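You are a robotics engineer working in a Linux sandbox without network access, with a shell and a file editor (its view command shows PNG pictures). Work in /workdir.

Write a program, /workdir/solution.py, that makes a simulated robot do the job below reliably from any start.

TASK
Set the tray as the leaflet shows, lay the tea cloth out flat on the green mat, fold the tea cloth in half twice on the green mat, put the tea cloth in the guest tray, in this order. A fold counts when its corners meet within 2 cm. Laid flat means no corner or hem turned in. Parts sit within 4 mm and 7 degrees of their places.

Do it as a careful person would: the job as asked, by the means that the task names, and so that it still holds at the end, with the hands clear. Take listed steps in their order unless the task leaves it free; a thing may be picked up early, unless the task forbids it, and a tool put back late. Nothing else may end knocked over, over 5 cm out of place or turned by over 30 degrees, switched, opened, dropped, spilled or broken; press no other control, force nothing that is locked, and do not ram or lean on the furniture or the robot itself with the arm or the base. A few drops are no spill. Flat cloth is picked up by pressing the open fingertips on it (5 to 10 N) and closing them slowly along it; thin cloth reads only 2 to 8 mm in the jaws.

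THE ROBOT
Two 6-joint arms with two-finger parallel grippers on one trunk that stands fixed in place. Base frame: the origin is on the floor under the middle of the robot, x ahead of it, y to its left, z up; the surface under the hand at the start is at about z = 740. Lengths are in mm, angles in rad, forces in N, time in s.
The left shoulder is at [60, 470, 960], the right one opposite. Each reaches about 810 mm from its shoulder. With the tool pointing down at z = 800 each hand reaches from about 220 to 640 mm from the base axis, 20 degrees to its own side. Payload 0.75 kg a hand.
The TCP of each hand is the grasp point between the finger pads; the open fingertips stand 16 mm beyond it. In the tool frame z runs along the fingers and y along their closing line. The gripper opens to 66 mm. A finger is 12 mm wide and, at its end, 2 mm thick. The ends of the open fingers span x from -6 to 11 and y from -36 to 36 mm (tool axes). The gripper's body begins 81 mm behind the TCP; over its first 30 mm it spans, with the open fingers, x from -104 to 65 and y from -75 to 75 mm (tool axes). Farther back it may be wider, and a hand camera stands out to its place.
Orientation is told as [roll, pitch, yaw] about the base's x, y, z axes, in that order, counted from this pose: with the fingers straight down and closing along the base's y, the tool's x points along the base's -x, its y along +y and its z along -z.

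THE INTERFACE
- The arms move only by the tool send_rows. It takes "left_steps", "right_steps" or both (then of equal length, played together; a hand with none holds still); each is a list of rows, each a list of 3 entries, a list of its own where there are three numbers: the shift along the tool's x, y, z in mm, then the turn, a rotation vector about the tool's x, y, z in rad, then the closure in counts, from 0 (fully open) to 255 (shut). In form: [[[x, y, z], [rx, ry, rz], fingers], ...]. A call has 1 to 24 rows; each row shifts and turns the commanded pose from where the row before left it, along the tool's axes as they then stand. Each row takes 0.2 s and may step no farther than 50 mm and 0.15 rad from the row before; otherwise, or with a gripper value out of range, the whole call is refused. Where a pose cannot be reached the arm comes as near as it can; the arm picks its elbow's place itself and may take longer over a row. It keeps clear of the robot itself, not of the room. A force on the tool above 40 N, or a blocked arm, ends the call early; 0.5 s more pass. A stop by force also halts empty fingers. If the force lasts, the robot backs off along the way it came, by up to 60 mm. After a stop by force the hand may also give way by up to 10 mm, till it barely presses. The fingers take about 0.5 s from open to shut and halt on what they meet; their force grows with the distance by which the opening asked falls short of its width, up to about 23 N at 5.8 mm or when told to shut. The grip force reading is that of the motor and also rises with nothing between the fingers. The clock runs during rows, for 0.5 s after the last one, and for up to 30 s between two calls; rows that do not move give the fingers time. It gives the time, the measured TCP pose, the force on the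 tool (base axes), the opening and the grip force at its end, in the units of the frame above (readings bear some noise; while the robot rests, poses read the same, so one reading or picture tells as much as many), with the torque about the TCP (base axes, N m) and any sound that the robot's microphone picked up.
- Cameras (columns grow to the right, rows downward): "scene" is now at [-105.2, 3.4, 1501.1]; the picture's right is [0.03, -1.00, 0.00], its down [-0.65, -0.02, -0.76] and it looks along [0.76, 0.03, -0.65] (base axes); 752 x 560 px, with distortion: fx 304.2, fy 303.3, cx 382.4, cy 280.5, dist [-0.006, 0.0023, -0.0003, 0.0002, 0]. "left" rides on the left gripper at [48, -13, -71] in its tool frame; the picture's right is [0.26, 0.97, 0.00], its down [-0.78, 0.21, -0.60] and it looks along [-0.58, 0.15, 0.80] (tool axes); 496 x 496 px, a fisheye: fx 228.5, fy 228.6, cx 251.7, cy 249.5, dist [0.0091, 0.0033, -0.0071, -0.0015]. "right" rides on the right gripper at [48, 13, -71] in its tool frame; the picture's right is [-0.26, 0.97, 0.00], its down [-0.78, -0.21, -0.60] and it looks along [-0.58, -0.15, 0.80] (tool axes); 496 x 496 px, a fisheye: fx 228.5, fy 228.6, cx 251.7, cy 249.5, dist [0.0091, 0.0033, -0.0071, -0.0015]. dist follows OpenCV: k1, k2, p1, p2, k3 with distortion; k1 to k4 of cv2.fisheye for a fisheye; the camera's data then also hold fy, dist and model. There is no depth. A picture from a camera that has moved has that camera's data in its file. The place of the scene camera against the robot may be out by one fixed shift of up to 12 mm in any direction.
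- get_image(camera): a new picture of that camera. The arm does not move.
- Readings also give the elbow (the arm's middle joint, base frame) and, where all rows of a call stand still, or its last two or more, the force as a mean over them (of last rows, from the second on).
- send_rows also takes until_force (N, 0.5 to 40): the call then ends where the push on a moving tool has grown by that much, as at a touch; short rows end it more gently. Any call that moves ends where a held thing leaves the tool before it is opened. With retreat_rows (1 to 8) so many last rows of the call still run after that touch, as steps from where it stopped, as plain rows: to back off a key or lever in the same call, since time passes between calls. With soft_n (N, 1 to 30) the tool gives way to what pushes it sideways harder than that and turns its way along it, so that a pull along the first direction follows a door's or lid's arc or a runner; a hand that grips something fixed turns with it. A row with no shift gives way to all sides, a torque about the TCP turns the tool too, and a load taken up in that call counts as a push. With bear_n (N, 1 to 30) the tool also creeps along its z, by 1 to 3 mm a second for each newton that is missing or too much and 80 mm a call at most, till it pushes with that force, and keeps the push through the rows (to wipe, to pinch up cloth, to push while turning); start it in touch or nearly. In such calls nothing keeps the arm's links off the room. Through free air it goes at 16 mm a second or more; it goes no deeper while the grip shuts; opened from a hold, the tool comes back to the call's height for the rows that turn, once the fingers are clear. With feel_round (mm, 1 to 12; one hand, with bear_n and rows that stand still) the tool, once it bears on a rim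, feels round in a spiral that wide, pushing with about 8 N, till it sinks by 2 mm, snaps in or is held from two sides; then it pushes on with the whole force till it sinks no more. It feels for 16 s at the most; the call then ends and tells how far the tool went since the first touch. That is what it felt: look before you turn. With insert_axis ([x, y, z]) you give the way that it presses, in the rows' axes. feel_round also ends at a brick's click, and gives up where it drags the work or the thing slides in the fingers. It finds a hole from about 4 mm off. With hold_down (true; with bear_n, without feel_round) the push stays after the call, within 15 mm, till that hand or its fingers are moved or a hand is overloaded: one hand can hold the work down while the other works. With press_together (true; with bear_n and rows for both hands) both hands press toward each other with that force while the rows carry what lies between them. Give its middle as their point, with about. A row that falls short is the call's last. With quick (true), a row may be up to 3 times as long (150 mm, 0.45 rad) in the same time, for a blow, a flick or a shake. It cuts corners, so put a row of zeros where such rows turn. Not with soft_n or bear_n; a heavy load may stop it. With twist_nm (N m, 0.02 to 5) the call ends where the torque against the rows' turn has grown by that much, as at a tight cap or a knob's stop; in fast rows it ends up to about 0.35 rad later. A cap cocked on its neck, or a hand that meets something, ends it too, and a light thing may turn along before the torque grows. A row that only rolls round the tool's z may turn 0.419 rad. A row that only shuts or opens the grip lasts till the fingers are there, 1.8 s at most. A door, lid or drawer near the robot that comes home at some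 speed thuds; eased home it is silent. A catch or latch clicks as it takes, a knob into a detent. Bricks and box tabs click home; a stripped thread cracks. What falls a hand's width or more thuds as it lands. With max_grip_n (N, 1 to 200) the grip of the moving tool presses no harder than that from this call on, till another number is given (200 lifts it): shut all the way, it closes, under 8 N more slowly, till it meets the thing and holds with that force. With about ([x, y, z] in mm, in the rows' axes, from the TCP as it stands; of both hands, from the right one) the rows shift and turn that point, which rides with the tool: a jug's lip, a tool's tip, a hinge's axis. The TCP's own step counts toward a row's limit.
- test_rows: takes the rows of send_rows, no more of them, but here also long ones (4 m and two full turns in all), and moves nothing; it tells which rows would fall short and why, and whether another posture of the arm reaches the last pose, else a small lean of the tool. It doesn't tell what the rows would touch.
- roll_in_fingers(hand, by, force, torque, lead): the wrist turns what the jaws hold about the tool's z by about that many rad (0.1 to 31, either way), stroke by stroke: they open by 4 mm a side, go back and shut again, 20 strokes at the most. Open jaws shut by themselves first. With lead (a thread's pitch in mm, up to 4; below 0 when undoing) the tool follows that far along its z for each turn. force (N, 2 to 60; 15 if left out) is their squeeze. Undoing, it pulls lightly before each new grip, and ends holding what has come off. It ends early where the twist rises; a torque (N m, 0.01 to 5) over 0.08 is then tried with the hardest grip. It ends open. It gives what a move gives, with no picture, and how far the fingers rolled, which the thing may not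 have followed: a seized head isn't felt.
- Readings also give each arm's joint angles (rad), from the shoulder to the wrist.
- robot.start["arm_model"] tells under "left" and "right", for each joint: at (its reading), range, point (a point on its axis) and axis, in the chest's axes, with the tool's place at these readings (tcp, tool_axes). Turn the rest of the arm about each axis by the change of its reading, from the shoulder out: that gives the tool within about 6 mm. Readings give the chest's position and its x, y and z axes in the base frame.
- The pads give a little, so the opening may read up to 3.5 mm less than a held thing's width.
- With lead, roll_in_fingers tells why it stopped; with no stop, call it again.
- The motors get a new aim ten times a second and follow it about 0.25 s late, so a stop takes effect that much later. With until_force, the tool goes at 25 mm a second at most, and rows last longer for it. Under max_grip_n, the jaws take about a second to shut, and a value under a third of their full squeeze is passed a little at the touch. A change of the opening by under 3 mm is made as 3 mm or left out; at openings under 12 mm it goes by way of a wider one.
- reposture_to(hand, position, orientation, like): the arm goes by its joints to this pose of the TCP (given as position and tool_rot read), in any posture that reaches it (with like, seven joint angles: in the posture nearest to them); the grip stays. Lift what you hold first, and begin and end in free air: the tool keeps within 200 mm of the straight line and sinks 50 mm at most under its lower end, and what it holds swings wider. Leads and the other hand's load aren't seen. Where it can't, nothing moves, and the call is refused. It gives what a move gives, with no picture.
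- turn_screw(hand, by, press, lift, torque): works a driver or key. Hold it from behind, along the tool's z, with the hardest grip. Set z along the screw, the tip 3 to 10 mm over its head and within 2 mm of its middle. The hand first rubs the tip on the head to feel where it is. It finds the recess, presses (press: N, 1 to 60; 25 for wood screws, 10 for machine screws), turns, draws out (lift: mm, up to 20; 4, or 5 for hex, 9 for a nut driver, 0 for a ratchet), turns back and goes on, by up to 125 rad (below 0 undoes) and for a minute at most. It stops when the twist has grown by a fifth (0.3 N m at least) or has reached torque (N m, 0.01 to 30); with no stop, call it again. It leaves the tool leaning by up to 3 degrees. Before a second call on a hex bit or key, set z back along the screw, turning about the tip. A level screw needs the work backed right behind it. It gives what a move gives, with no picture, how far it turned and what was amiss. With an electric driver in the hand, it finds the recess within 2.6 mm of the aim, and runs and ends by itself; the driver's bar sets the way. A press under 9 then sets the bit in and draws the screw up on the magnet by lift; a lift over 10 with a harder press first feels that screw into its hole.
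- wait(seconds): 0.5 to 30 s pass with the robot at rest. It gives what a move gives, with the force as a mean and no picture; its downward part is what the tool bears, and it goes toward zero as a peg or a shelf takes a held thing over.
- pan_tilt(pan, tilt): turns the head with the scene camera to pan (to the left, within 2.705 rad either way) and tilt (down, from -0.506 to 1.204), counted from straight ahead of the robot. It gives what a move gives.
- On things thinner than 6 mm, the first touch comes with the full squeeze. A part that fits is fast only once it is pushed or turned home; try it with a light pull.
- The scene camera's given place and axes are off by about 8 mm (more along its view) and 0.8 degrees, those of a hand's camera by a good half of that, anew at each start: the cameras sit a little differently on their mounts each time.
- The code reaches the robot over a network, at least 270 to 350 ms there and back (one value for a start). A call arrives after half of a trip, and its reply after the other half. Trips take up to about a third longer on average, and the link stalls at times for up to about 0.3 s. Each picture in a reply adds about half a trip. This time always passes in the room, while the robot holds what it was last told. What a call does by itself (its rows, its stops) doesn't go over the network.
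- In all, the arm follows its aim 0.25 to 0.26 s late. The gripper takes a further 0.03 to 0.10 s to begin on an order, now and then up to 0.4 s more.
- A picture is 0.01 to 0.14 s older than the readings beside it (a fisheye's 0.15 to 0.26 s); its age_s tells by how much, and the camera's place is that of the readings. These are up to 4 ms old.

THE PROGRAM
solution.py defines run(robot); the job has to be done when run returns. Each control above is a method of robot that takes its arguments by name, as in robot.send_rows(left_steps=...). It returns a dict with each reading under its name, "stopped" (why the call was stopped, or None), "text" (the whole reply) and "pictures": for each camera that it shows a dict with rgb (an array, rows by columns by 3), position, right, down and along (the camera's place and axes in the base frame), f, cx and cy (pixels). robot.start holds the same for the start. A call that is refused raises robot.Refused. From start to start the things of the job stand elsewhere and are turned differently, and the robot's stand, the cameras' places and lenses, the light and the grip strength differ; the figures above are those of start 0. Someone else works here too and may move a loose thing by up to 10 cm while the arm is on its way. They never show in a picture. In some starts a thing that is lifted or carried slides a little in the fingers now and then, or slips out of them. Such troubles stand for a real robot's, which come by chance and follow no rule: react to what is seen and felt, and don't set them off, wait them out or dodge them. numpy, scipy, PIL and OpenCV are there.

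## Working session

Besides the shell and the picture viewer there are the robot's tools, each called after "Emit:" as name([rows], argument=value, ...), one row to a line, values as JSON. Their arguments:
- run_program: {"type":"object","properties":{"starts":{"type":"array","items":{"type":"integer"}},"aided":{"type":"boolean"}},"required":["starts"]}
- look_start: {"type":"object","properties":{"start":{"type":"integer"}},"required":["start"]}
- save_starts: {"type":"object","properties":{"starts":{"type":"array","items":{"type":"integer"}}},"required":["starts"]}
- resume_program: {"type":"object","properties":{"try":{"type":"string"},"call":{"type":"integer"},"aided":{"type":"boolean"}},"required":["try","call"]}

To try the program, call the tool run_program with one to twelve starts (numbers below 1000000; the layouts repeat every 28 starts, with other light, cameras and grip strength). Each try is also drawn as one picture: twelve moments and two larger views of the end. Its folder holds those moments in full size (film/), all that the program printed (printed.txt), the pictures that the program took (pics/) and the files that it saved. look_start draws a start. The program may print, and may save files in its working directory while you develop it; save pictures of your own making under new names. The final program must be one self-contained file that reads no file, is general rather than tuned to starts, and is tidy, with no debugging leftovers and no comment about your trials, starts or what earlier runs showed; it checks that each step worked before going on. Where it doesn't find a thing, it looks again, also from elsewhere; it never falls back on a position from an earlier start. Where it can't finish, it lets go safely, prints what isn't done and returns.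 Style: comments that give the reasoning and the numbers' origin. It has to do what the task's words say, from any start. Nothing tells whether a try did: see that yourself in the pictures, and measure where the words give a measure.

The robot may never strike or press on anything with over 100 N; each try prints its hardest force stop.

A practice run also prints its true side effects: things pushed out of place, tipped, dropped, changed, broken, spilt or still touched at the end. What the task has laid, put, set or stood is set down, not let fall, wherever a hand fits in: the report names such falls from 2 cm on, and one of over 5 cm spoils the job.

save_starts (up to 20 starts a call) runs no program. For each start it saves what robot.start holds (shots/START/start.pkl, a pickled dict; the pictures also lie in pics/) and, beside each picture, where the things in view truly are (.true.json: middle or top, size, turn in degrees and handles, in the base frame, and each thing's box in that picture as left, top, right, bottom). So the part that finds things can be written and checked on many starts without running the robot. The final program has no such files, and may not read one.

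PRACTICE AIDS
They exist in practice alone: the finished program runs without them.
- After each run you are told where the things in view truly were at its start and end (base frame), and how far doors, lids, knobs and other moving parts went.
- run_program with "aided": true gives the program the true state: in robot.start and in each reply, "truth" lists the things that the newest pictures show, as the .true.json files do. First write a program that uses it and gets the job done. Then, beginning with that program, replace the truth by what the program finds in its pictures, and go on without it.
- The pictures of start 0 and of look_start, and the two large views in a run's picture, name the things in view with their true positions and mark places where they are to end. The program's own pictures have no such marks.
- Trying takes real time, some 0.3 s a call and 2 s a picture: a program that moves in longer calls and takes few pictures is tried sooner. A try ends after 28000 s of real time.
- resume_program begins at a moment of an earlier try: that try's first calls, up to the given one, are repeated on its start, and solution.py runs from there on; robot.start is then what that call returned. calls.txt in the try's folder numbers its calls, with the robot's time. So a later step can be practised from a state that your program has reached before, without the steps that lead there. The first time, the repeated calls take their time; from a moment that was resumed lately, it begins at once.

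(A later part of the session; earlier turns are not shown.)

```bash
cd /workdir; cat src/70_seeing_cloth.py src/82_spreading.py
```

```text
# -------------------------------------------------------- seeing the cloth

CLOTH = 300.0                       # the side of the square tea cloth
STRIPES = np.array([1, 3, 5]) / 6   # where its white stripes meet two of its hems


def cloth_mask(plan):
    """The blue parts and the stripes and sheen between them."""
    blue = opened(is_blue(plan.image), 3)
    beside = cv2.distanceTransform(np.uint8(~blue), cv2.DIST_L2, 3) * plan.scale < 7
    return opened(closed(blue, int(11 / plan.scale) | 1) | (beside & is_pale(plan.image, -0.17)), 3)


class Corner:
    """A tip of an outline: where it is, its angle, and which way the cloth lies from it."""

    def __init__(self, outline, index):
        self.index, self.point = index, outline[index]
        arms = [outline[(index + s * np.arange(4, 17)) % len(outline)] for s in (-1, 1)]
        self.back, self.ahead = (unit(arm[-5:].mean(0) - arm[:5].mean(0)) for arm in arms)
        self.angle = (bearing(self.back) - bearing(self.ahead)) % (2 * np.pi)
        self.inward = heading(bearing(self.ahead) + self.angle / 2)
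        # Blur rounds a tip off, and a turned-in tip is missing altogether: the gap between
        # the outline and the point where its two edges would meet tells which.
        a, b = (arm.mean(0) for arm in arms)
        along = np.linalg.lstsq(np.stack([self.back, -self.ahead], 1), b - a, rcond=None)[0][0]
        self.tip = a + along * self.back
        self.blunt = norm(outline - self.tip).min()
        if self.blunt > 6:
            self.tip = self.point


class Shape:
    """The cloth's outline on a level plane, counter-clockwise in steps of 2 mm."""
    STEP = 2.0

    def __init__(self, view, outline, z):
        self.view, self.z = view, z
        if cv2.contourArea(np.float32(outline), oriented=True) < 0:
            outline = outline[::-1]
        outline = sum(np.roll(outline, k, 0) for k in range(-2, 3)) / 5
        ring = np.concatenate([outline, outline[:1]])
        run = np.r_[0, np.cumsum(norm(np.diff(ring, axis=0)))]
        self.outline = np.stack([np.interp(np.arange(0, run[-1], self.STEP), run, c) for c in ring.T], 1)
        self.area = area(self.outline)
        self.place, self.size = box_of(self.outline)
        back, ahead = (np.roll(self.outline, k, 0) - self.outline for k in (11, -11))
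        angle = (bearing(back) - bearing(ahead)) % (2 * np.pi)
        sharpest = angle <= np.min([np.roll(angle, k) for k in range(-10, 11)], 0)
        self.corners = [Corner(self.outline, i) for i in np.flatnonzero(sharpest & (angle < 2.45))]
        for corner in self.corners:
            self._judge(corner)

    @classmethod
    def seen(cls, view, centre, size, z=TABLE + 2, scale=1.0, least_area=6000):
        plan = Plan(view, centre, size, z, scale)
        found = plan.blobs(cloth_mask(plan), least_area)
        return cls(view, found[0], z) if found else None

    def depth(self, points):
        """How far inside the outline points lie; negative outside."""
        ring = np.float32(self.outline)
        points = np.asarray(points, float)
        found = [cv2.pointPolygonTest(ring, tuple(p), True) for p in points.reshape(-1, 2)]
        return np.reshape(found, points.shape[:-1])

    def edge(self, first, second):
        """The outline from one corner on to another."""
        count = (second.index - first.index) % len(self.outline)
        return np.roll(self.outline, -first.index, 0)[:count + 1]

    def _stripes(self, corner, way):
        """How far from a corner white stripes meet the outline, going on (1) or back (-1)."""
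        steps = np.arange(9, 50)
        rim = self.outline[(corner.index + way * steps) % len(self.outline)]
        along = unit(np.roll(self.outline, -4, 0) - np.roll(self.outline, 4, 0))
        inward = left_of(along[(corner.index + way * steps) % len(self.outline)])
        red = np.mean([self.view.colours(at(rim + depth * inward, self.z))[:, 0] for depth in (10, 13, 16)], 0)
        # A stripe gives back about three times the red of the blue ground; sheen up to 1.5 times.
        peaks = (red > 1.6 * np.percentile(red, 40)) & (red >= np.roll(red, 1)) & (red >= np.roll(red, -1))
        return norm(rim[peaks] - corner.tip)

    def _judge(self, corner):
        """At a real corner a stripe meets one of the two hems a sixth of the side away, and none
        meets the other. striped says which (1 ahead, -1 back); it is 0 at the end of a fold."""
        corner.striped = 0
        if 0.9 < corner.angle < 2.0:
            ahead, back = self._stripes(corner, 1), self._stripes(corner, -1)
            for way, these, others in ((1, ahead, back), (-1, back, ahead)):
                if len(these) and (abs(these - STRIPES[0] * CLOTH) < 13).all() and not (others < 75).any():
                    corner.striped = way

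    def hem(self, first, second):
        """Whether the outline from one corner to the next could be one whole hem."""
        length = self.STEP * (len(self.edge(first, second)) - 1)
        return 0.8 * CLOTH < length < 1.1 * CLOTH and norm(first.tip - second.tip) > 0.85 * length

    def nearest(self, point, within=np.inf):
        """The corner nearest to a point; None if there is none so near."""
        near = [corner for corner in self.corners if norm(corner.tip - point) < within]
        return min(near, key=lambda corner: norm(corner.tip - point), default=None)

    def outmost(self, way, point, within):
        """The outline's farthest point along `way` among those near point."""
        near = self.outline[norm(self.outline - point) < within]
        if not len(near):
            raise Trouble("the tea cloth is not where it should be")
        return near[np.argmax(near @ way)]

    def inside(self, point, way, depth):
        """The spot on the line through point along `way` where it has entered the cloth by depth."""
        line = point + np.arange(-40.0, 60.0)[:, None] * way
        return line[np.argmax(self.depth(line) > 0)] + depth * way

    def chords(self, across):
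        """Cuts through the outline along `across`, clear of its two sides: their ends, (n, 2, 2)."""
        s, t = self.outline @ across, self.outline @ left_of(across)
        stations = np.linspace(t.min() + 30, t.max() - 30, 12)
        ends = np.array([[s[near].min(), s[near].max()] for near in abs(t - stations[:, None]) < self.STEP])
        return ends[..., None] * across + stations[:, None, None] * left_of(across)

    def halving(self, across, insets):
        """The two ends, right one first, of the line that halves the cloth along about `across`,
        so far inside the outline. It is square to the two edges that it crosses."""
        middles = self.chords(left_of(across)).mean(1)
        across = unit(middles[:6].mean(0) - middles[6:].mean(0))
        middle = np.median(self.chords(across).mean(1) @ across)
        edges = self.chords(left_of(across))[4:8].mean(0)
        edges += (middle - edges @ across)[:, None] * across
        return edges + np.array([[insets[0]], [-insets[1]]]) * left_of(across)

    def square(self):
        """The four corners, counter-clockwise from the near right, if the cloth lies open with
        no more than ripples in it; else None."""
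        corners = [self.nearest(point, 60) for point in rectangle(self.place, self.size)]
        if all(corners) and self.area > 0.75 * CLOTH ** 2 and all(
                first.angle < 2.0 and self.hem(first, second) for first, second in zip(corners, corners[1:] + corners)):
            return corners
        return None


def square_place(tips):
    """The place (x, y, yaw) of the square that fits four tips best."""
    centre, model = tips.mean(0), rectangle(np.zeros(3), (1, 1))
    return np.r_[centre, np.arctan2((left_of(model) * (tips - centre)).sum(), (model * (tips - centre)).sum())]


class Spreading(ClothHands):
    """Gets the cloth out of its basket and flat on the mat. Each round looks at how it lies
    and does the one thing that helps most."""

    def spread(self):
        """Returns the flat cloth's outline."""
        tried, strokes, lack = [], 0, np.inf
        for _ in range(36):
            shape = self.survey()
            corners = shape.square()
            try:
                if corners:
                    before, lack = lack, self.lack_of(shape, corners)
                    if lack < 1:
                        return shape
                    # Strokes take out ripples. If they no longer help, a hem is tucked in.
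                    strokes += 1 if lack < 0.8 * before else 2
                    if strokes < 9 and self.smooth(shape, corners, tried):
                        continue
                strokes, lack = 0, np.inf
                on_basket = (self.room.beside("basket", shape.outline) < 8).mean()
                pair = None if on_basket > 0.3 else self.best_pair(shape, tried, hems_only=on_basket > 0.03)
                if pair:
                    self.hang_and_lay(*pair)
                elif on_basket > 0.85:
                    self.out_of_basket(shape, tried)
                else:
                    self.draw_out(shape, tried, on_basket > 0.03)
            except Trouble as trouble:
                self.recover(trouble)
        raise Trouble("the tea cloth would not lie flat")

    def recover(self, trouble):
        """After a slip or a stop: set down what is still held, and free the hands."""
        print("trying again:", trouble)
        poses = {hand: self.arms.pose(hand) for hand in HANDS if self.holds(hand)}
        if len(poses) == 2 or any(point[2] > TABLE + 60 for point, _ in poses.values()):
            with suppress(Trouble):
                self.set_down(poses)
        with suppress(Trouble):
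            self.let_go(HANDS)

    def set_down(self, poses):
        """Lower what the hands hold as far as there is room, drawing it toward the mat's middle."""
        middle = np.mean([point for point, _ in poses.values()], 0)
        aside = np.array([self.mat[0] - 60, np.mean(self.free_width())]) - middle[:2]
        for height in np.arange(TABLE + 14, middle[2], 15.0):
            for share in (1.0, 0.5, 0.0):
                low = {hand: self.arms.swung(hand, at(point[:2] + share * aside, height),
                                             tool_axes(yaw_of(axes), CORNER_TILT), most=0.8)
                       for hand, (point, axes) in poses.items()}
                if all(self.fits(hand, pose, 32.0) for hand, pose in low.items()):
                    with suppress(Crowded):
                        return self.arms.move(low, 14)

    @staticmethod
    def repeats(tried, points):
        """How often these spots have been tried already."""
        return sum(np.shape(old) == np.shape(points) and norm(old - points).max() < 20 for old in tried)

    # ---- onto the mat

    def out_of_basket(self, shape, tried):
        """Draw the cloth onto the mat by the smoother of its two corners on that side."""
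        hand = "left"
        over = self.arms.reaching(hand, at(shape.place[:2], BASKET_FLOOR + 5))
        shape = over and self.close_up({hand: over}, 190.0, 340.0)[hand]
        if shape is None:
            raise Trouble("the tea cloth was not found in its basket")
        options = []
        box = rectangle(shape.place, shape.size)
        for corner, before, after in zip(box, np.roll(box, 1, 0), np.roll(box, -1, 0)):
            inward = unit(unit(before - corner) + unit(after - corner))
            spot = corner + 57 * inward
            patch = spot + np.mgrid[-16:17:2, -16:17:2].reshape(2, -1).T
            rough = np.log(shape.view.colours(at(patch, shape.z))[:, 0] + 5).std()
            # Facing outward, the hand can tilt toward the mat later.
            pose = at(spot, BASKET_FLOOR), tool_axes(bearing(-inward))
            if self.arms.reaches(hand, pose):
                options.append((rough + (inward[1] < 0) + 2 * self.repeats(tried, spot), pose, inward))
        if not options:
            raise Trouble("the basket is out of reach")
        _, pose, inward = min(options, key=lambda option: option[0])
        tried.append(pose[0][:2])
        if self.pinch({hand: pose}, WIDE_GRIP - 4, lift=45.0):
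            raise Trouble("the tea cloth could not be pinched in its basket")
        self.drag(hand, self.mat[:2] + [-20, -20], inward)

    def drag(self, hand, goal, inward):
        """Draw a held corner to goal, or as far as the hand reaches, with the cloth trailing."""
        point, axes = self.arms.pose(hand)
        way = goal - point[:2]
        axes = tool_axes(yaw_of(axes) + np.clip(wrap(bearing(-way) - bearing(inward)), -1.2, 1.2))
        for share in np.arange(1, 0.1, -0.05):
            end = point[:2] + share * way
            path = [self.arms.swung(hand, at(xy, z), axes)
                    for xy, z in ((end - 0.3 * share * way, max(point[2], TABLE + 15)), (end, TABLE + 12))]
            if all(path) and self.touching(hand, end, yaw_of(axes), 50.0):
                self.arms.move({hand: path}, 12)
                return self.unpinch([hand], 50.0)
        raise Trouble("there is no room to draw the tea cloth out")

    def draw_out(self, shape, tried, from_basket):
        """Draw the cloth by one corner: away from the basket, or else toward the mat's far or near side."""
        options = []
        for corner in shape.corners:
            if from_basket:
                goal = self.mat[:2] + [40, -165]
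            else:
                goal = np.array([self.mat[0] + 150 * np.sign(self.mat[0] - shape.place[0]), np.mean(self.free_width())])
            for hand in HANDS:
                for pose in self.corner_poses(hand, shape, corner)[:1]:
                    behind = (shape.place[:2] - corner.tip) @ unit(goal - shape.place[:2])
                    cost = behind + 40 * corner.angle + 0.3 * norm(goal - SHOULDER[hand][:2])
                    options.append((cost + 100 * self.repeats(tried, corner.tip), hand, corner, pose, goal))
        if not options:
            raise Trouble("no corner of the tea cloth is within reach")
        _, hand, corner, pose, goal = min(options, key=lambda option: option[0])
        tried.append(corner.tip)
        self.pinch_corners({hand: corner}, {hand: pose})
        self.drag(hand, goal, corner.inward)

    # ---- opening it by its own weight

    def best_pair(self, shape, tried, hems_only):
        """The two corners most likely to be the ends of one hem, by hand; the pinches there;
        whether the cloth then trails away from the robot; and whether a hem was seen."""
        options = []
        for first in shape.corners:
            for second in shape.corners:
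                line = first.tip - second.tip
                # Going counter-clockwise from first to second, the bulk of the cloth lies to the left.
                if norm(line) < 140 or (shape.outline.mean(0) - first.tip) @ left_of(line) > 0:
                    continue
                hem = shape.hem(first, second)
                merit = sum(abs(c.striped) + (0.85 < c.angle < 1.7) - (c.angle > 2) for c in (first, second))
                merit += 1.5 * hem + norm(line) / 300 - 1.5 * self.repeats(tried, np.array([first.tip, second.tip]))
                for away in (True, False):
                    across = unit(line)[1] * (1 if away else -1)
                    if across > -0.3 and (hem or not hems_only):
                        options.append((merit + 0.8 * away + 0.3 * across, first, second, away, hem))
        for _, first, second, away, hem in sorted(options, key=lambda option: -option[0])[:12]:
            corners = dict(zip(HANDS, (first, second) if away else (second, first)))
            lefts, rights = (self.corner_poses(hand, shape, corners[hand]) for hand in HANDS)
            for i, j in sorted(np.ndindex(len(lefts), len(rights)), key=sum):
                poses = {"left": lefts[i], "right": rights[j]}
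                if hands_apart([lefts[i], rights[j]]) > 15 \
                        and self.hanging_route(Pair(self.arms, self.room, poses, upright=True), away, hem):
                    tried.append(np.array([first.tip, second.tip]))
                    return corners, poses, away, hem
        return None

    def hanging_route(self, pair, away, hem):
        """The stations up into the air and those down onto the mat, or None if out of reach.
        The cloth is laid the way round that it was picked up; otherwise the held hem tucks in."""
        low, high = self.free_width()
        y = np.clip(0.0, *sorted([min(low + 185, (low + high) / 2), max(high - 185, (low + high) / 2)]))
        turned = wrap(np.pi / 2 - pair.start[3])
        # The pinches sit 27 mm from the hem and gather 40 mm more; an unknown hold may hang longer.
        length = CLOTH - 67 if hem else CLOTH - 30
        way = 1 if away else -1
        end = pair.station([self.mat[0] - 130 * way, y], TABLE + 12, turned)
        for ahead in np.arange(190.0, 90.0, -15.0):
            start = pair.station([self.mat[0] + ahead * way, y], TABLE + length + 60, turned)
            up = rising(pair.start, np.r_[(start[:2] + end[:2]) / 2, start[2:]])
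            down = np.r_[[start], laying(start, end, length)]
            clear = self.room.beside("leaflet", start[:2] + np.array([[0, -150], [0, 150]])).min() > 15
            if clear and pair.paths(np.r_[up, down]):
                return up, down
        return None

    def hang_and_lay(self, corners, poses, away, hem):
        """Lift the cloth by two corners, so that it falls open, and lay it down again."""
        insets = self.pinch_corners(corners, poses)
        pair = Pair(self.arms, self.room, {hand: self.arms.pose(hand) for hand in HANDS}, upright=True)
        route = self.hanging_route(pair, away, hem)
        if route is None:
            raise Trouble("the tea cloth can't be lifted from where it is held")
        up, down = route
        pair.go(up, STEADY)
        # Each pinch has gathered the hem as far as its inner fingertip.
        taut = CLOTH - (sum(insets.values()) + CORNER_GRIP) / np.sqrt(2) if hem else 340.0
        if taut > pair.start[4] + 5:
            pair.go([np.r_[up[-1, :4], taut]], 5, until_force=7.0)
            down[:, 4] = norm(self.arms.pose("left")[0] - self.arms.pose("right")[0])
        pair.go(down[:2], 14)
        self.arms.grip(HANDS, [0] * 4)      # the swinging dies away
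        pair.go(down[2:], 12)
        self.unpinch(HANDS, 50.0)

    # ---- smoothing

    def goal_of(self, tips):
        """The place nearest to the present one at which the whole square is on the mat."""
        place = square_place(tips)
        low, high = self.free_width()
        most = np.clip((high - low - CLOTH - 16) / CLOTH, 0.0, 0.12)
        yaw = self.mat[2] + np.clip(place[2] - self.mat[2], -most, most)
        half = CLOTH / 2 * (1 + abs(yaw - self.mat[2])) + 14
        room = max(MAT_SIZE[0] / 2 - half, 0), max((high - low) / 2 - half, 0)
        middle = np.array([self.mat[0], (low + high) / 2])
        return np.r_[middle + np.clip(place[:2] - middle, np.negative(room), room), yaw]

    def lack_of(self, shape, corners):
        """Below 1 if the cloth lies flat on the mat. Flat, the outline measures 97 % of the
        square, and its tips come within 8 mm of the square's; a turned-in hem takes 7 % or more."""
        tips = np.array([corner.tip for corner in corners])
        askew = norm(tips - rectangle(square_place(tips), (CLOTH, CLOTH))).max()
        astray = norm(rectangle(square_place(tips), (CLOTH, CLOTH)) - rectangle(self.goal_of(tips), (CLOTH, CLOTH))).max()
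        return max(askew / 9, astray / 11, (0.97 - shape.area / CLOTH ** 2) / 0.025)

    def smooth(self, shape, corners, tried):
        """Stroke two corners outward to where they belong. Returns whether that could be done."""
        tips = np.array([corner.tip for corner in corners])
        goal = self.goal_of(tips)
        shift = goal[:2] - tips.mean(0)
        outward = unit(rectangle(goal, (1, 1)) - goal[:2])
        ways = rectangle(goal, (CLOTH, CLOTH)) - tips
        # Cloth can be pulled but not pushed, and the soft joints give 4 mm.
        ways += outward * (4 + np.maximum(-(ways * outward).sum(1, keepdims=True), 0))
        starts = np.array([shape.inside(tip, -way, 20.0) for tip, way in zip(tips, outward)])
        options = []
        for left, right in ((3, 1), (2, 0), (3, 0), (2, 1)):
            diagonal = abs(left - right) == 2
            merit = norm(ways[[left, right]]).sum() * (1 if diagonal else 0.7)
            options.append((merit, {"left": (starts[left], ways[left]), "right": (starts[right], ways[right])}))
        if norm(shift) > 20:
            # It has to move as a whole: by the middle of the hem that goes ahead.
            middles = (tips + np.roll(tips, -1, 0)) / 2
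            middle = middles[np.argmax(middles @ shift)]
            start = shape.inside(middle, unit(tips.mean(0) - middle), 20.0)
            options += [(3 * norm(shift) + SIDE[hand] * start[1] / 100, {hand: (start, 1.1 * shift)}) for hand in HANDS]
        for _, strokes in sorted(options, key=lambda option: -option[0]):
            paths = {hand: self.stroking(hand, [start, start + way]) for hand, (start, way) in strokes.items()}
            if all(paths.values()):
                self.stroke(paths)
                return True
        return False
```

```bash
cd /workdir; cat src/84_folding.py src/86_cloth.py
```

```text
# ----------------------------------------------------------------- folding
# A strip's or a packet's place has its x from the first crease to the hems. The crease
# lies toward the robot, so the strip runs from right to left.

HALF = CLOTH / 2
LOWEST_LEAN = 0.73      # leaning further, a gripper's body would meet the table
FOLD_GRIP = 49.0        # the cloth buckles in steps of a sixth of 100 mm; this takes three of them
FOLD_HANG = HALF - 16   # what hangs below the fingertips from a pinched fold line
FOLD_INSET = 17.0       # from an edge to the middle of the 12 mm wide fingertips
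CREASE_GRIP = 40.0      # one finger on the mat, the other two steps into the cloth
SCOOP_GRIP = 44.0
END_SPAN = 110.0        # between the hands at the strip's end
END_HANG = CLOTH - 28   # what hangs below them
END_TAB = np.array([-25.0, 24.0])       # the right hand's fingertips from the corners that it lays down


def outline_of(place, size):
    """Points round a rectangle."""
    corners = rectangle(place, size)
    return np.linspace(corners, np.roll(corners, -1, 0), 6, endpoint=False).reshape(-1, 2)


def scooping(xy, height, yaw, opening):
    """The right hand leaning low along a strip, with its lower fingertip at xy and that height."""
    axes = about_z(yaw) @ tool_axes(0.0, LOWEST_LEAN, np.pi / 2)
    return at(xy, TABLE + height) + upper(axes) * opening / 2, axes


def on_crease(yaw, tilt, lean):
    """The left hand's axes astride a crease: tilted along it, and leaning back out of the other's way."""
    return about_z(yaw) @ about_y(-lean) @ tool_axes(-np.pi / 2, tilt)


class Folding(Spreading):

    # ---- the first fold
    # Carried corner to corner, so stiff a cloth buckles into a Z. So the hands pinch the fold line
    # itself and lift it: both halves then hang side by side, equally long, and are laid down together.

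    def first_fold(self, shape):
        across = heading(shape.place[2])
        # The scene camera looks from this side, so the cloth's ripples show its outline 3 mm too far.
        right, left = shape.halving(across, (FOLD_INSET, FOLD_INSET)) - 3 * across
        poses = {"left": self.touching("left", left, bearing(right - left), FOLD_GRIP),
                 "right": self.touching("right", right, bearing(left - right), FOLD_GRIP)}
        if not all(poses.values()):
            raise Trouble("there is no room to pinch the fold line")
        if self.pinch(poses, FOLD_GRIP):
            raise Trouble("the fold line could not be pinched")
        pair = Pair(self.arms, self.room, poses)
        pair.start[4] += TAUT
        turned = wrap(self.mat[2] + np.pi / 2 - pair.start[3])
        low, high = self.free_width()
        # Leaning hands clear the robot's deck from x = 335 on.
        crease = np.array([max(335.0, self.mat[0] - MAT_SIZE[0] / 2 + 25),
                           np.clip(15.0, *sorted([min(low + HALF + 12, (low + high) / 2),
                                                  max(high - HALF - 12, (low + high) / 2)]))])

        def station(ahead, height):
            return pair.station(crease + ahead * heading(self.mat[2]), TABLE + height, turned)

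        # Straight up first, so that both halves are drawn in alike. Then the hands lean back,
        # and the crease comes down flat instead of standing up between the fingers.
        lifted = [pair.station(pair.start[:2], TABLE + height) for height in (80, 165)]
        pair.go(lifted + [station(FOLD_HANG + 50, 165), station(FOLD_HANG + 50, 175)], 12, (0, 0, 0.6, 1.3))
        self.arms.grip(HANDS, [0] * 3)
        # The lower half lags behind by the bend under the fingers; a low drag draws it level.
        down = np.r_[laying(station(FOLD_HANG + 50, 0), station(30, 18), FOLD_HANG - 6), [station(22, 9), station(0, 8)]]
        pair.go(down, 10, np.interp(down[:, 2] - TABLE, (18, 60, 150), (LOWEST_LEAN, 1.0, 1.3)))
        self.slip_off(HANDS)

    def strip(self, shape):
        """The place of a cloth that lies neatly folded once; else None."""
        place = shape.place + [0, 0, 0 if shape.size[0] < shape.size[1] else -np.pi / 2]
        place[2] = wrap(place[2] + 0.5, np.pi) - 0.5
        corners = [shape.nearest(point, 25) for point in rectangle(place, (HALF, CLOTH))]
        if not all(corners):
            return None
        # Hems that miss each other by 20 mm make the strip 20 mm longer or 10 mm wider.
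        tips = local(place, [corner.tip for corner in corners])
        widths, lengths = tips[[1, 2], 0] - tips[[0, 3], 0], tips[[3, 2], 1] - tips[[0, 1], 1]
        self.measured = widths, lengths
        return place if (abs(widths - 149) < 13).all() and (abs(lengths - 300) < 17).all() else None

    # ---- the second fold
    # Two layers can't be pinched evenly from above. So the left hand lifts the crease's right end,
    # the right hand slides a finger under the corners there, and both lift the strip. They lay its
    # free end down and bring the held end back onto it; that way neither hand has to turn over.

    def crease_pose(self, end, yaw, depth=11.0):
        """The left hand's pinch at a crease's right end, and its tilt; None if out of reach."""
        for inset in (10.0, 20.0, 30.0):
            pose = self.touching("left", world(np.r_[end, yaw], [depth, inset]), yaw - np.pi / 2, CREASE_GRIP, 0.4)
            if pose:
                return pose, np.arcsin(-pose[1][2, 0])
        return None

    def lifted(self, pinch, tilt, yaw):
        """Where the left hand raises the crease's end to, so that the strip's end slopes down to the corners."""
        return [self.arms.swung("left", pinch[0] + about_z(yaw) @ way,
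                                on_crease(yaw, tilt + 0.0025 * way[2], 0.003 * way[2]))
                for way in ([8, 8, 40], [25, 20, 100])]

    @staticmethod
    def scoop_path(corner, holder, yaw):
        """The right hand's way under the sloping end: in where that is high, then along it to the corners."""
        along = unit(holder[:2] - 10 * left_of(heading(yaw)) - corner)
        return [scooping(corner + a * along - depth * left_of(along), height, yaw, SCOOP_GRIP)
                for a, depth, height in SCOOP]

    def can_pick(self, place):
        """Whether the hands can take the right end of a strip that lies there."""
        end, corner = rectangle(place, (HALF, CLOTH))[:2]
        found = self.crease_pose(end, place[2])
        holder = found and self.lifted(*found, place[2])[-1]
        if not holder:
            return False
        path = self.scoop_path(world(np.r_[corner, place[2]], [-21, -9]), holder[0], place[2])
        return all(self.fits("right", pose, SCOOP_GRIP) and hands_apart([holder, pose]) > 0 for pose in path)

    def slide_for_pick(self, place):
        """Stroke the strip, with a hand on each end, to the nearest place where it can be picked."""
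        def way(goal):
            return norm(rectangle(goal, (HALF, CLOTH)) - rectangle(place, (HALF, CLOTH))).max()

        goals = [np.r_[self.mat[:2] + [x, y], yaw] for x in range(-120, 81, 10) for y in range(-80, 81, 10)
                 for yaw in np.arange(-1.6, 0.31, 0.1)]
        # It arrives some 6 mm off. Where the mat is narrow, a corner may lie beside it for this while.
        for least in (5, -15, -40):
            room = [goal for goal in goals if self.margin(outline_of(goal, (HALF, CLOTH))) > least
                    and self.room.distance(at(outline_of(goal, (HALF, CLOTH)), TABLE), ["deck"]) > 5]
            for goal in sorted(room, key=way):
                if all(self.can_pick(goal + off) for off in ([0, 0, 0], [6, -6, 0])):
                    places = np.linspace(place, goal, 5)
                    paths = {hand: self.stroking(hand, [world(p, [-10, SIDE[hand] * (HALF - 35)]) for p in places])
                             for hand in HANDS}
                    if all(paths.values()):
                        return self.stroke(paths)
        raise Trouble("the mat leaves no place for the second fold within reach")

    def pick_end(self, place):
        """Take the strip's right end with both hands. Returns the left hand's tilt."""
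        arms, yaw = self.arms, place[2]
        out, along = heading(yaw), left_of(heading(yaw))
        end, corner = rectangle(place, (HALF, CLOTH))[:2]
        for depth in DEPTHS:
            near = self.close_up({"left": self.crease_pose(end, yaw)[0]}, 70.0, 180.0)["left"]
            found = near and self.crease_pose(near.outmost(-out - along, end, 30), yaw, depth)
            if not found:
                raise Trouble("the end of the crease is not where it was")
            pinch, tilt = found
            self.come_over({"left": (pinch[0] + 30 * UP, pinch[1])}, CREASE_GRIP)
            self.bear_down({"left": pinch}, 4.0)
            arms.glide(["left"], np.linspace(CREASE_GRIP, 14, 6)[1:])
            arms.grip(["left"], [0, 0])
            # A thick bunch holds more of the upper layer than of the lower, and would skew them.
            if 0.6 < arms.opening["left"] < 6.5:
                break
            self.unpinch(["left"], CREASE_GRIP)
        else:
            raise Trouble("the crease could not be pinched")
        self.come_over({"right": scooping(corner - 45 * out - 55 * along, 40, yaw, SCOOP_GRIP)}, SCOOP_GRIP)
        arms.move({"left": self.lifted(pinch, tilt, yaw)}, SLOW)
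        if not self.holds("left"):
            raise Trouble("the crease could not be pinched")
        arms.grip(["right"], [SCOOP_GRIP])
        corner = corner - 21 * out - 9 * along      # the lift draws it in
        near = Shape.seen(arms.look("right"), corner, 160.0, TABLE + 3, 0.5, 500)
        if near is None:
            raise Trouble("the strip's corners are not to be seen")
        self.corner = corner = near.outmost(0.5 * out - along, corner, 50)
        path = self.scoop_path(corner, arms.pose("left")[0], yaw)
        if not all(self.fits("right", pose, SCOOP_GRIP) for pose in path):
            raise Trouble("there is no room under the strip's end")
        arms.move({"right": path}, SLOW)
        # The lower finger stays where it is while the jaws shut.
        point, axes = path[-1]
        arms.move({"right": (point - upper(axes) * (SCOOP_GRIP - 12) / 2, axes)}, 4, opening=(SCOOP_GRIP, 12.0))
        arms.grip(["right"], [0, 0])
        return tilt

    def end_poses(self, stations, tilt):
        """Both hands at the strip's end; None if they don't fit. A station is the right hand's x, y and
        height, the strip's yaw, and how far (0 to 1) the strip has turned from level to hanging."""
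        paths = {hand: [] for hand in HANDS}
        for x, y, height, yaw, hang in stations:
            point = np.array([x, y, TABLE + height])
            # The left hand holds 12 mm nearer to the end, and turns with the crease.
            beside = about_z(yaw) @ [-END_SPAN, -12 * np.cos(hang * np.pi / 2), 12 * np.sin(hang * np.pi / 2)]
            poses = [self.arms.swung("left", point + beside, on_crease(yaw, tilt + 0.9 * hang, 0.15 * (1 - hang))),
                     self.arms.swung("right", point, scooping(point, 0, yaw, 0)[1])]
            if not all(poses) or hands_apart(poses) < 0 or min(self.room.clearance(pose, 0.0) for pose in poses) < 3:
                return None
            for hand, pose in zip(HANDS, poses):
                paths[hand].append(pose)
        return paths

    def carry_end(self, stations, tilt, speed):
        paths = self.end_poses(stations, tilt)
        if paths is None:
            raise Trouble("the hands can't reach where the strip has to go")
        self.arms.move(paths, speed)

    @staticmethod
    def laying_foot(foot, aside):
        """Stations from the hang until half of the strip lies with its free corners at the place foot.
        The layer that touches first would slide out past the other; a brush that goes aside, toward
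        the hems, holds it back."""
        ways = [(-38 - aside, -91, END_HANG + 15), (-38 - 0.7 * aside, -66, END_HANG - 6), (-38, -15, END_HANG - 20),
                (-33, 55, 0.82 * END_HANG), (-38, 109, 0.69 * END_HANG), (-38, 164, 140)]
        return [(*world(foot, way[:2]), way[2], foot[2], 1.0) for way in ways]

    @staticmethod
    def folding_back(foot, shares):
        """Stations on the quarter circle that brings the held corners onto those at foot."""
        return [(*world(foot, [END_TAB[0], HALF - (HALF - END_TAB[1]) * np.sin(share * np.pi / 2)]),
                 12 + 123 * np.cos(share * np.pi / 2), foot[2], 1 - share) for share in shares]

    def foot_place(self, tilt):
        """Where to lay the free corners: on the mat, and with every station within reach."""
        feet = [np.r_[self.mat[:2] + [x, y], yaw] for x in range(-30, 161, 15) for y in range(-155, 41, 10)
                for yaw in np.arange(-1.2, 0.61, 0.15)]
        for foot in sorted(feet, key=lambda foot: norm(foot[:2] - [485, -100]) + 200 * abs(foot[2])):
            packet = np.r_[world(foot, [-HALF / 2, HALF / 2]), foot[2]]
            leaving = scooping(world(foot, END_TAB + [60, 0]), 12, foot[2], 14.0)
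            if self.margin(outline_of(packet, (HALF + 10, HALF + 10))) > 12 and self.fits("right", leaving, 14.0) and self.end_poses(
                    self.laying_foot(foot, 70.0) + self.folding_back(foot + [10, 0, 0], (0.5, 1)), tilt):
                return foot
        raise Trouble("the mat leaves no place for the second fold within reach")

    def second_fold(self, place):
        arms = self.arms
        tilt = self.pick_end(place)
        goal = self.foot_place(tilt)
        start = np.r_[arms.pose("right")[0][:2], place[2]]
        self.carry_end([(*world(start, way[:2]), way[2], place[2], hang) for *way, hang in
                        ((25, 0, 70, 0.3), (35, 0, 140, 0.7), (35, 15, 220, 1), (35, 35, END_HANG + 25, 1))], tilt, 12)
        # One layer reads about 1 mm, two read over 2.
        if arms.opening["right"] < 1.6:
            raise Trouble("the right hand has not got both corners")
        for aside in ASIDE:
            stations = self.laying_foot(goal, aside)
            self.carry_end([np.add(stations[0], [0, 30, 15, 0, 0]), stations[0]], tilt, 16)
            arms.grip(HANDS, [0] * 4)       # the swinging dies away
            self.carry_end(stations[1:], tilt, 12)
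            foot = self.see_foot(goal)
            self.carry_end(self.folding_back(foot, (0, 0.22, 0.44)), tilt, SLOW)
            arms.grip(HANDS, [0])
            corners = self.see_corners(arms.look("right"), foot)
            if norm(corners[0] - corners[1]) < 17 or aside == ASIDE[-1]:
                break
            self.carry_end([np.add(station, [0, 0, 15, 0, 0]) for station in stations[:1:-1]], tilt, 16)
        foot[:2] = corners.mean(0)
        self.carry_end(self.folding_back(foot, (0.6, 0.78, 0.89, 1)), tilt, SLOW)
        # Drawn out backward, the lower finger would drag the upper half along. Sideways it
        # can't, because the left hand still holds the crease.
        point, axes = arms.pose("right")
        arms.move({"right": (point + 7 * upper(axes), axes)}, 4, opening=14.0)
        arms.grip(["right"], [14.0])
        arms.shift(["right"], lambda axes: [about_z(foot[2]) @ way for way in ([25, 0, 0], [48, -8, 0], [48, -40, 40])], SLOW)
        self.let_go(["left"])
        return foot

    def see_foot(self, goal):
        """The place of the strip's free corners, from the scene camera."""
        shape = Shape.seen(self.arms.look("scene"), world(goal, [-HALF / 2, 0]), 320.0, least_area=3000)
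        if shape is None:
            raise Trouble("the strip's free end is not to be seen")
        out, along = heading(goal[2]), left_of(heading(goal[2]))
        end, corner = (shape.outmost(s * out - along, world(goal, [(s - 1) * HALF / 2, 0]), 80) for s in (-1, 1))
        if abs(norm(corner - end) - HALF) > 30:
            raise Trouble("the strip's free end does not lie flat")
        return np.r_[corner, bearing(corner - end)]

    @staticmethod
    def see_corners(view, foot):
        """The two outermost corners of those near the place foot: toward the hems, and toward the end."""
        shape = Shape.seen(view, foot[:2], 120.0, TABLE + 3, 0.4, 300)
        if shape is None:
            raise Trouble("the corners are not to be seen")
        out, along = heading(foot[2]), left_of(heading(foot[2]))
        return np.array([shape.outmost(way, foot[:2], 36) for way in (out - 0.3 * along, 0.3 * out - along)])


TAUT = 0.0
ASIDE = (55.0, 70.0, 71.0)
SCOOP = ((38, -18, 16), (38, -6, 4), (38, 18, 3), (25, 18, 4))
DEPTHS = (11.0, 7.0, 14.0)


# ------------------------------------------------- the cloth from start to end

COMPARTMENT = np.array([-47.0, 0.0])    # its middle in the tray's axes
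COMPARTMENT_SIZE = 190.0
PACKET_GRIP = 52.0


class Cloth(Folding):

    def packet(self, shape, yaw):
        """The place of a cloth that lies neatly folded twice, turned by about yaw; else None."""
        place = np.r_[shape.place[:2], yaw + wrap(shape.place[2] - yaw, np.pi / 2)]
        self.measured = shape.size, shape.area / HALF ** 2
        return place if (abs(shape.size - 157) < 20).all() and shape.area > 0.85 * HALF ** 2 else None

    def in_tray(self, shape):
        return (abs(local(self.tray, shape.outline) - COMPARTMENT) < COMPARTMENT_SIZE / 2 + 4).all()

    def into_tray(self, place):
        """Pinch the middle of the first crease, which closes all four layers, and draw the packet
        into the tray with that side ahead."""
        arms, out, yaw = self.arms, heading(place[2]), place[2] - np.pi / 2
        middle = world(place, [-HALF / 2, 0])
        pose = self.touching("right", middle + 16 * out, yaw, PACKET_GRIP, -0.2)
        near = pose and self.close_up({"right": pose}, 70.0, 180.0)["right"]
        pose = near and self.touching("right", near.inside(middle, out, 16), yaw, PACKET_GRIP, -0.2)
        if not pose:
            raise Trouble("there is no room to pinch the folded cloth")
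        if self.pinch({"right": pose}, PACKET_GRIP, 25.0) or arms.opening["right"] < 2:
            raise Trouble("the folded cloth could not be pinched")
        start, box = pose[0][:2], np.r_[world(self.tray, COMPARTMENT), self.tray[2]]
        turned = wrap(box[2] - yaw - 1) + 1

        def station(xy, height, share, lean):
            axes = turn(at(lean * heading(box[2]), 0.0)) @ tool_axes(yaw + share * turned, -0.2 * (1 - share))
            pose = arms.swung("right", at(xy, TABLE + height), axes)
            if not self.fits("right", pose, 14.0):
                raise Trouble("the way into the tray is not free")
            return pose

        before = world(box, [0, 140])
        arms.move({"right": [station(start + share * (before - start), height, turning, lean)
                             for share, height, turning, lean in CARRY]
                   + [station(world(box, [0, y]), height, 1, lean) for y, height, lean in STOW]}, 10)
        self.slip_off(["right"])
        return box[2] + np.pi / 2

    def fold_and_stow(self):
        """Each round looks at the cloth and takes the next step. A fold that has gone awry is
        opened again by laying the cloth out anew."""
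        folds, yaw = 0, 0.0
        for _ in range(ROUNDS):
            try:
                shape = self.survey()
                packet = self.packet(shape, yaw) if folds == 2 else None
                strip = self.strip(shape) if folds else None
                if packet is not None and self.in_tray(shape):
                    return
                if packet is not None:
                    yaw = self.into_tray(packet)
                elif strip is None:
                    folds = 0
                    shape = self.spread()
                    folds = 1
                    self.first_fold(shape)
                elif self.can_pick(strip):
                    yaw = self.second_fold(strip)[2]
                    folds = 2
                else:
                    self.slide_for_pick(strip)
            except Trouble as trouble:
                self.recover(trouble)
        raise Trouble("the tea cloth is not folded and in the tray")


ROUNDS = 16
CARRY = ((0.3, 35, 0.4, 0.0), (0.65, 45, 0.8, 0.2), (1.0, 55, 1.0, 0.45))
STOW = ((60, 60, 0.6), (-10, 45, 0.72), (-52, 24, 0.72))
```

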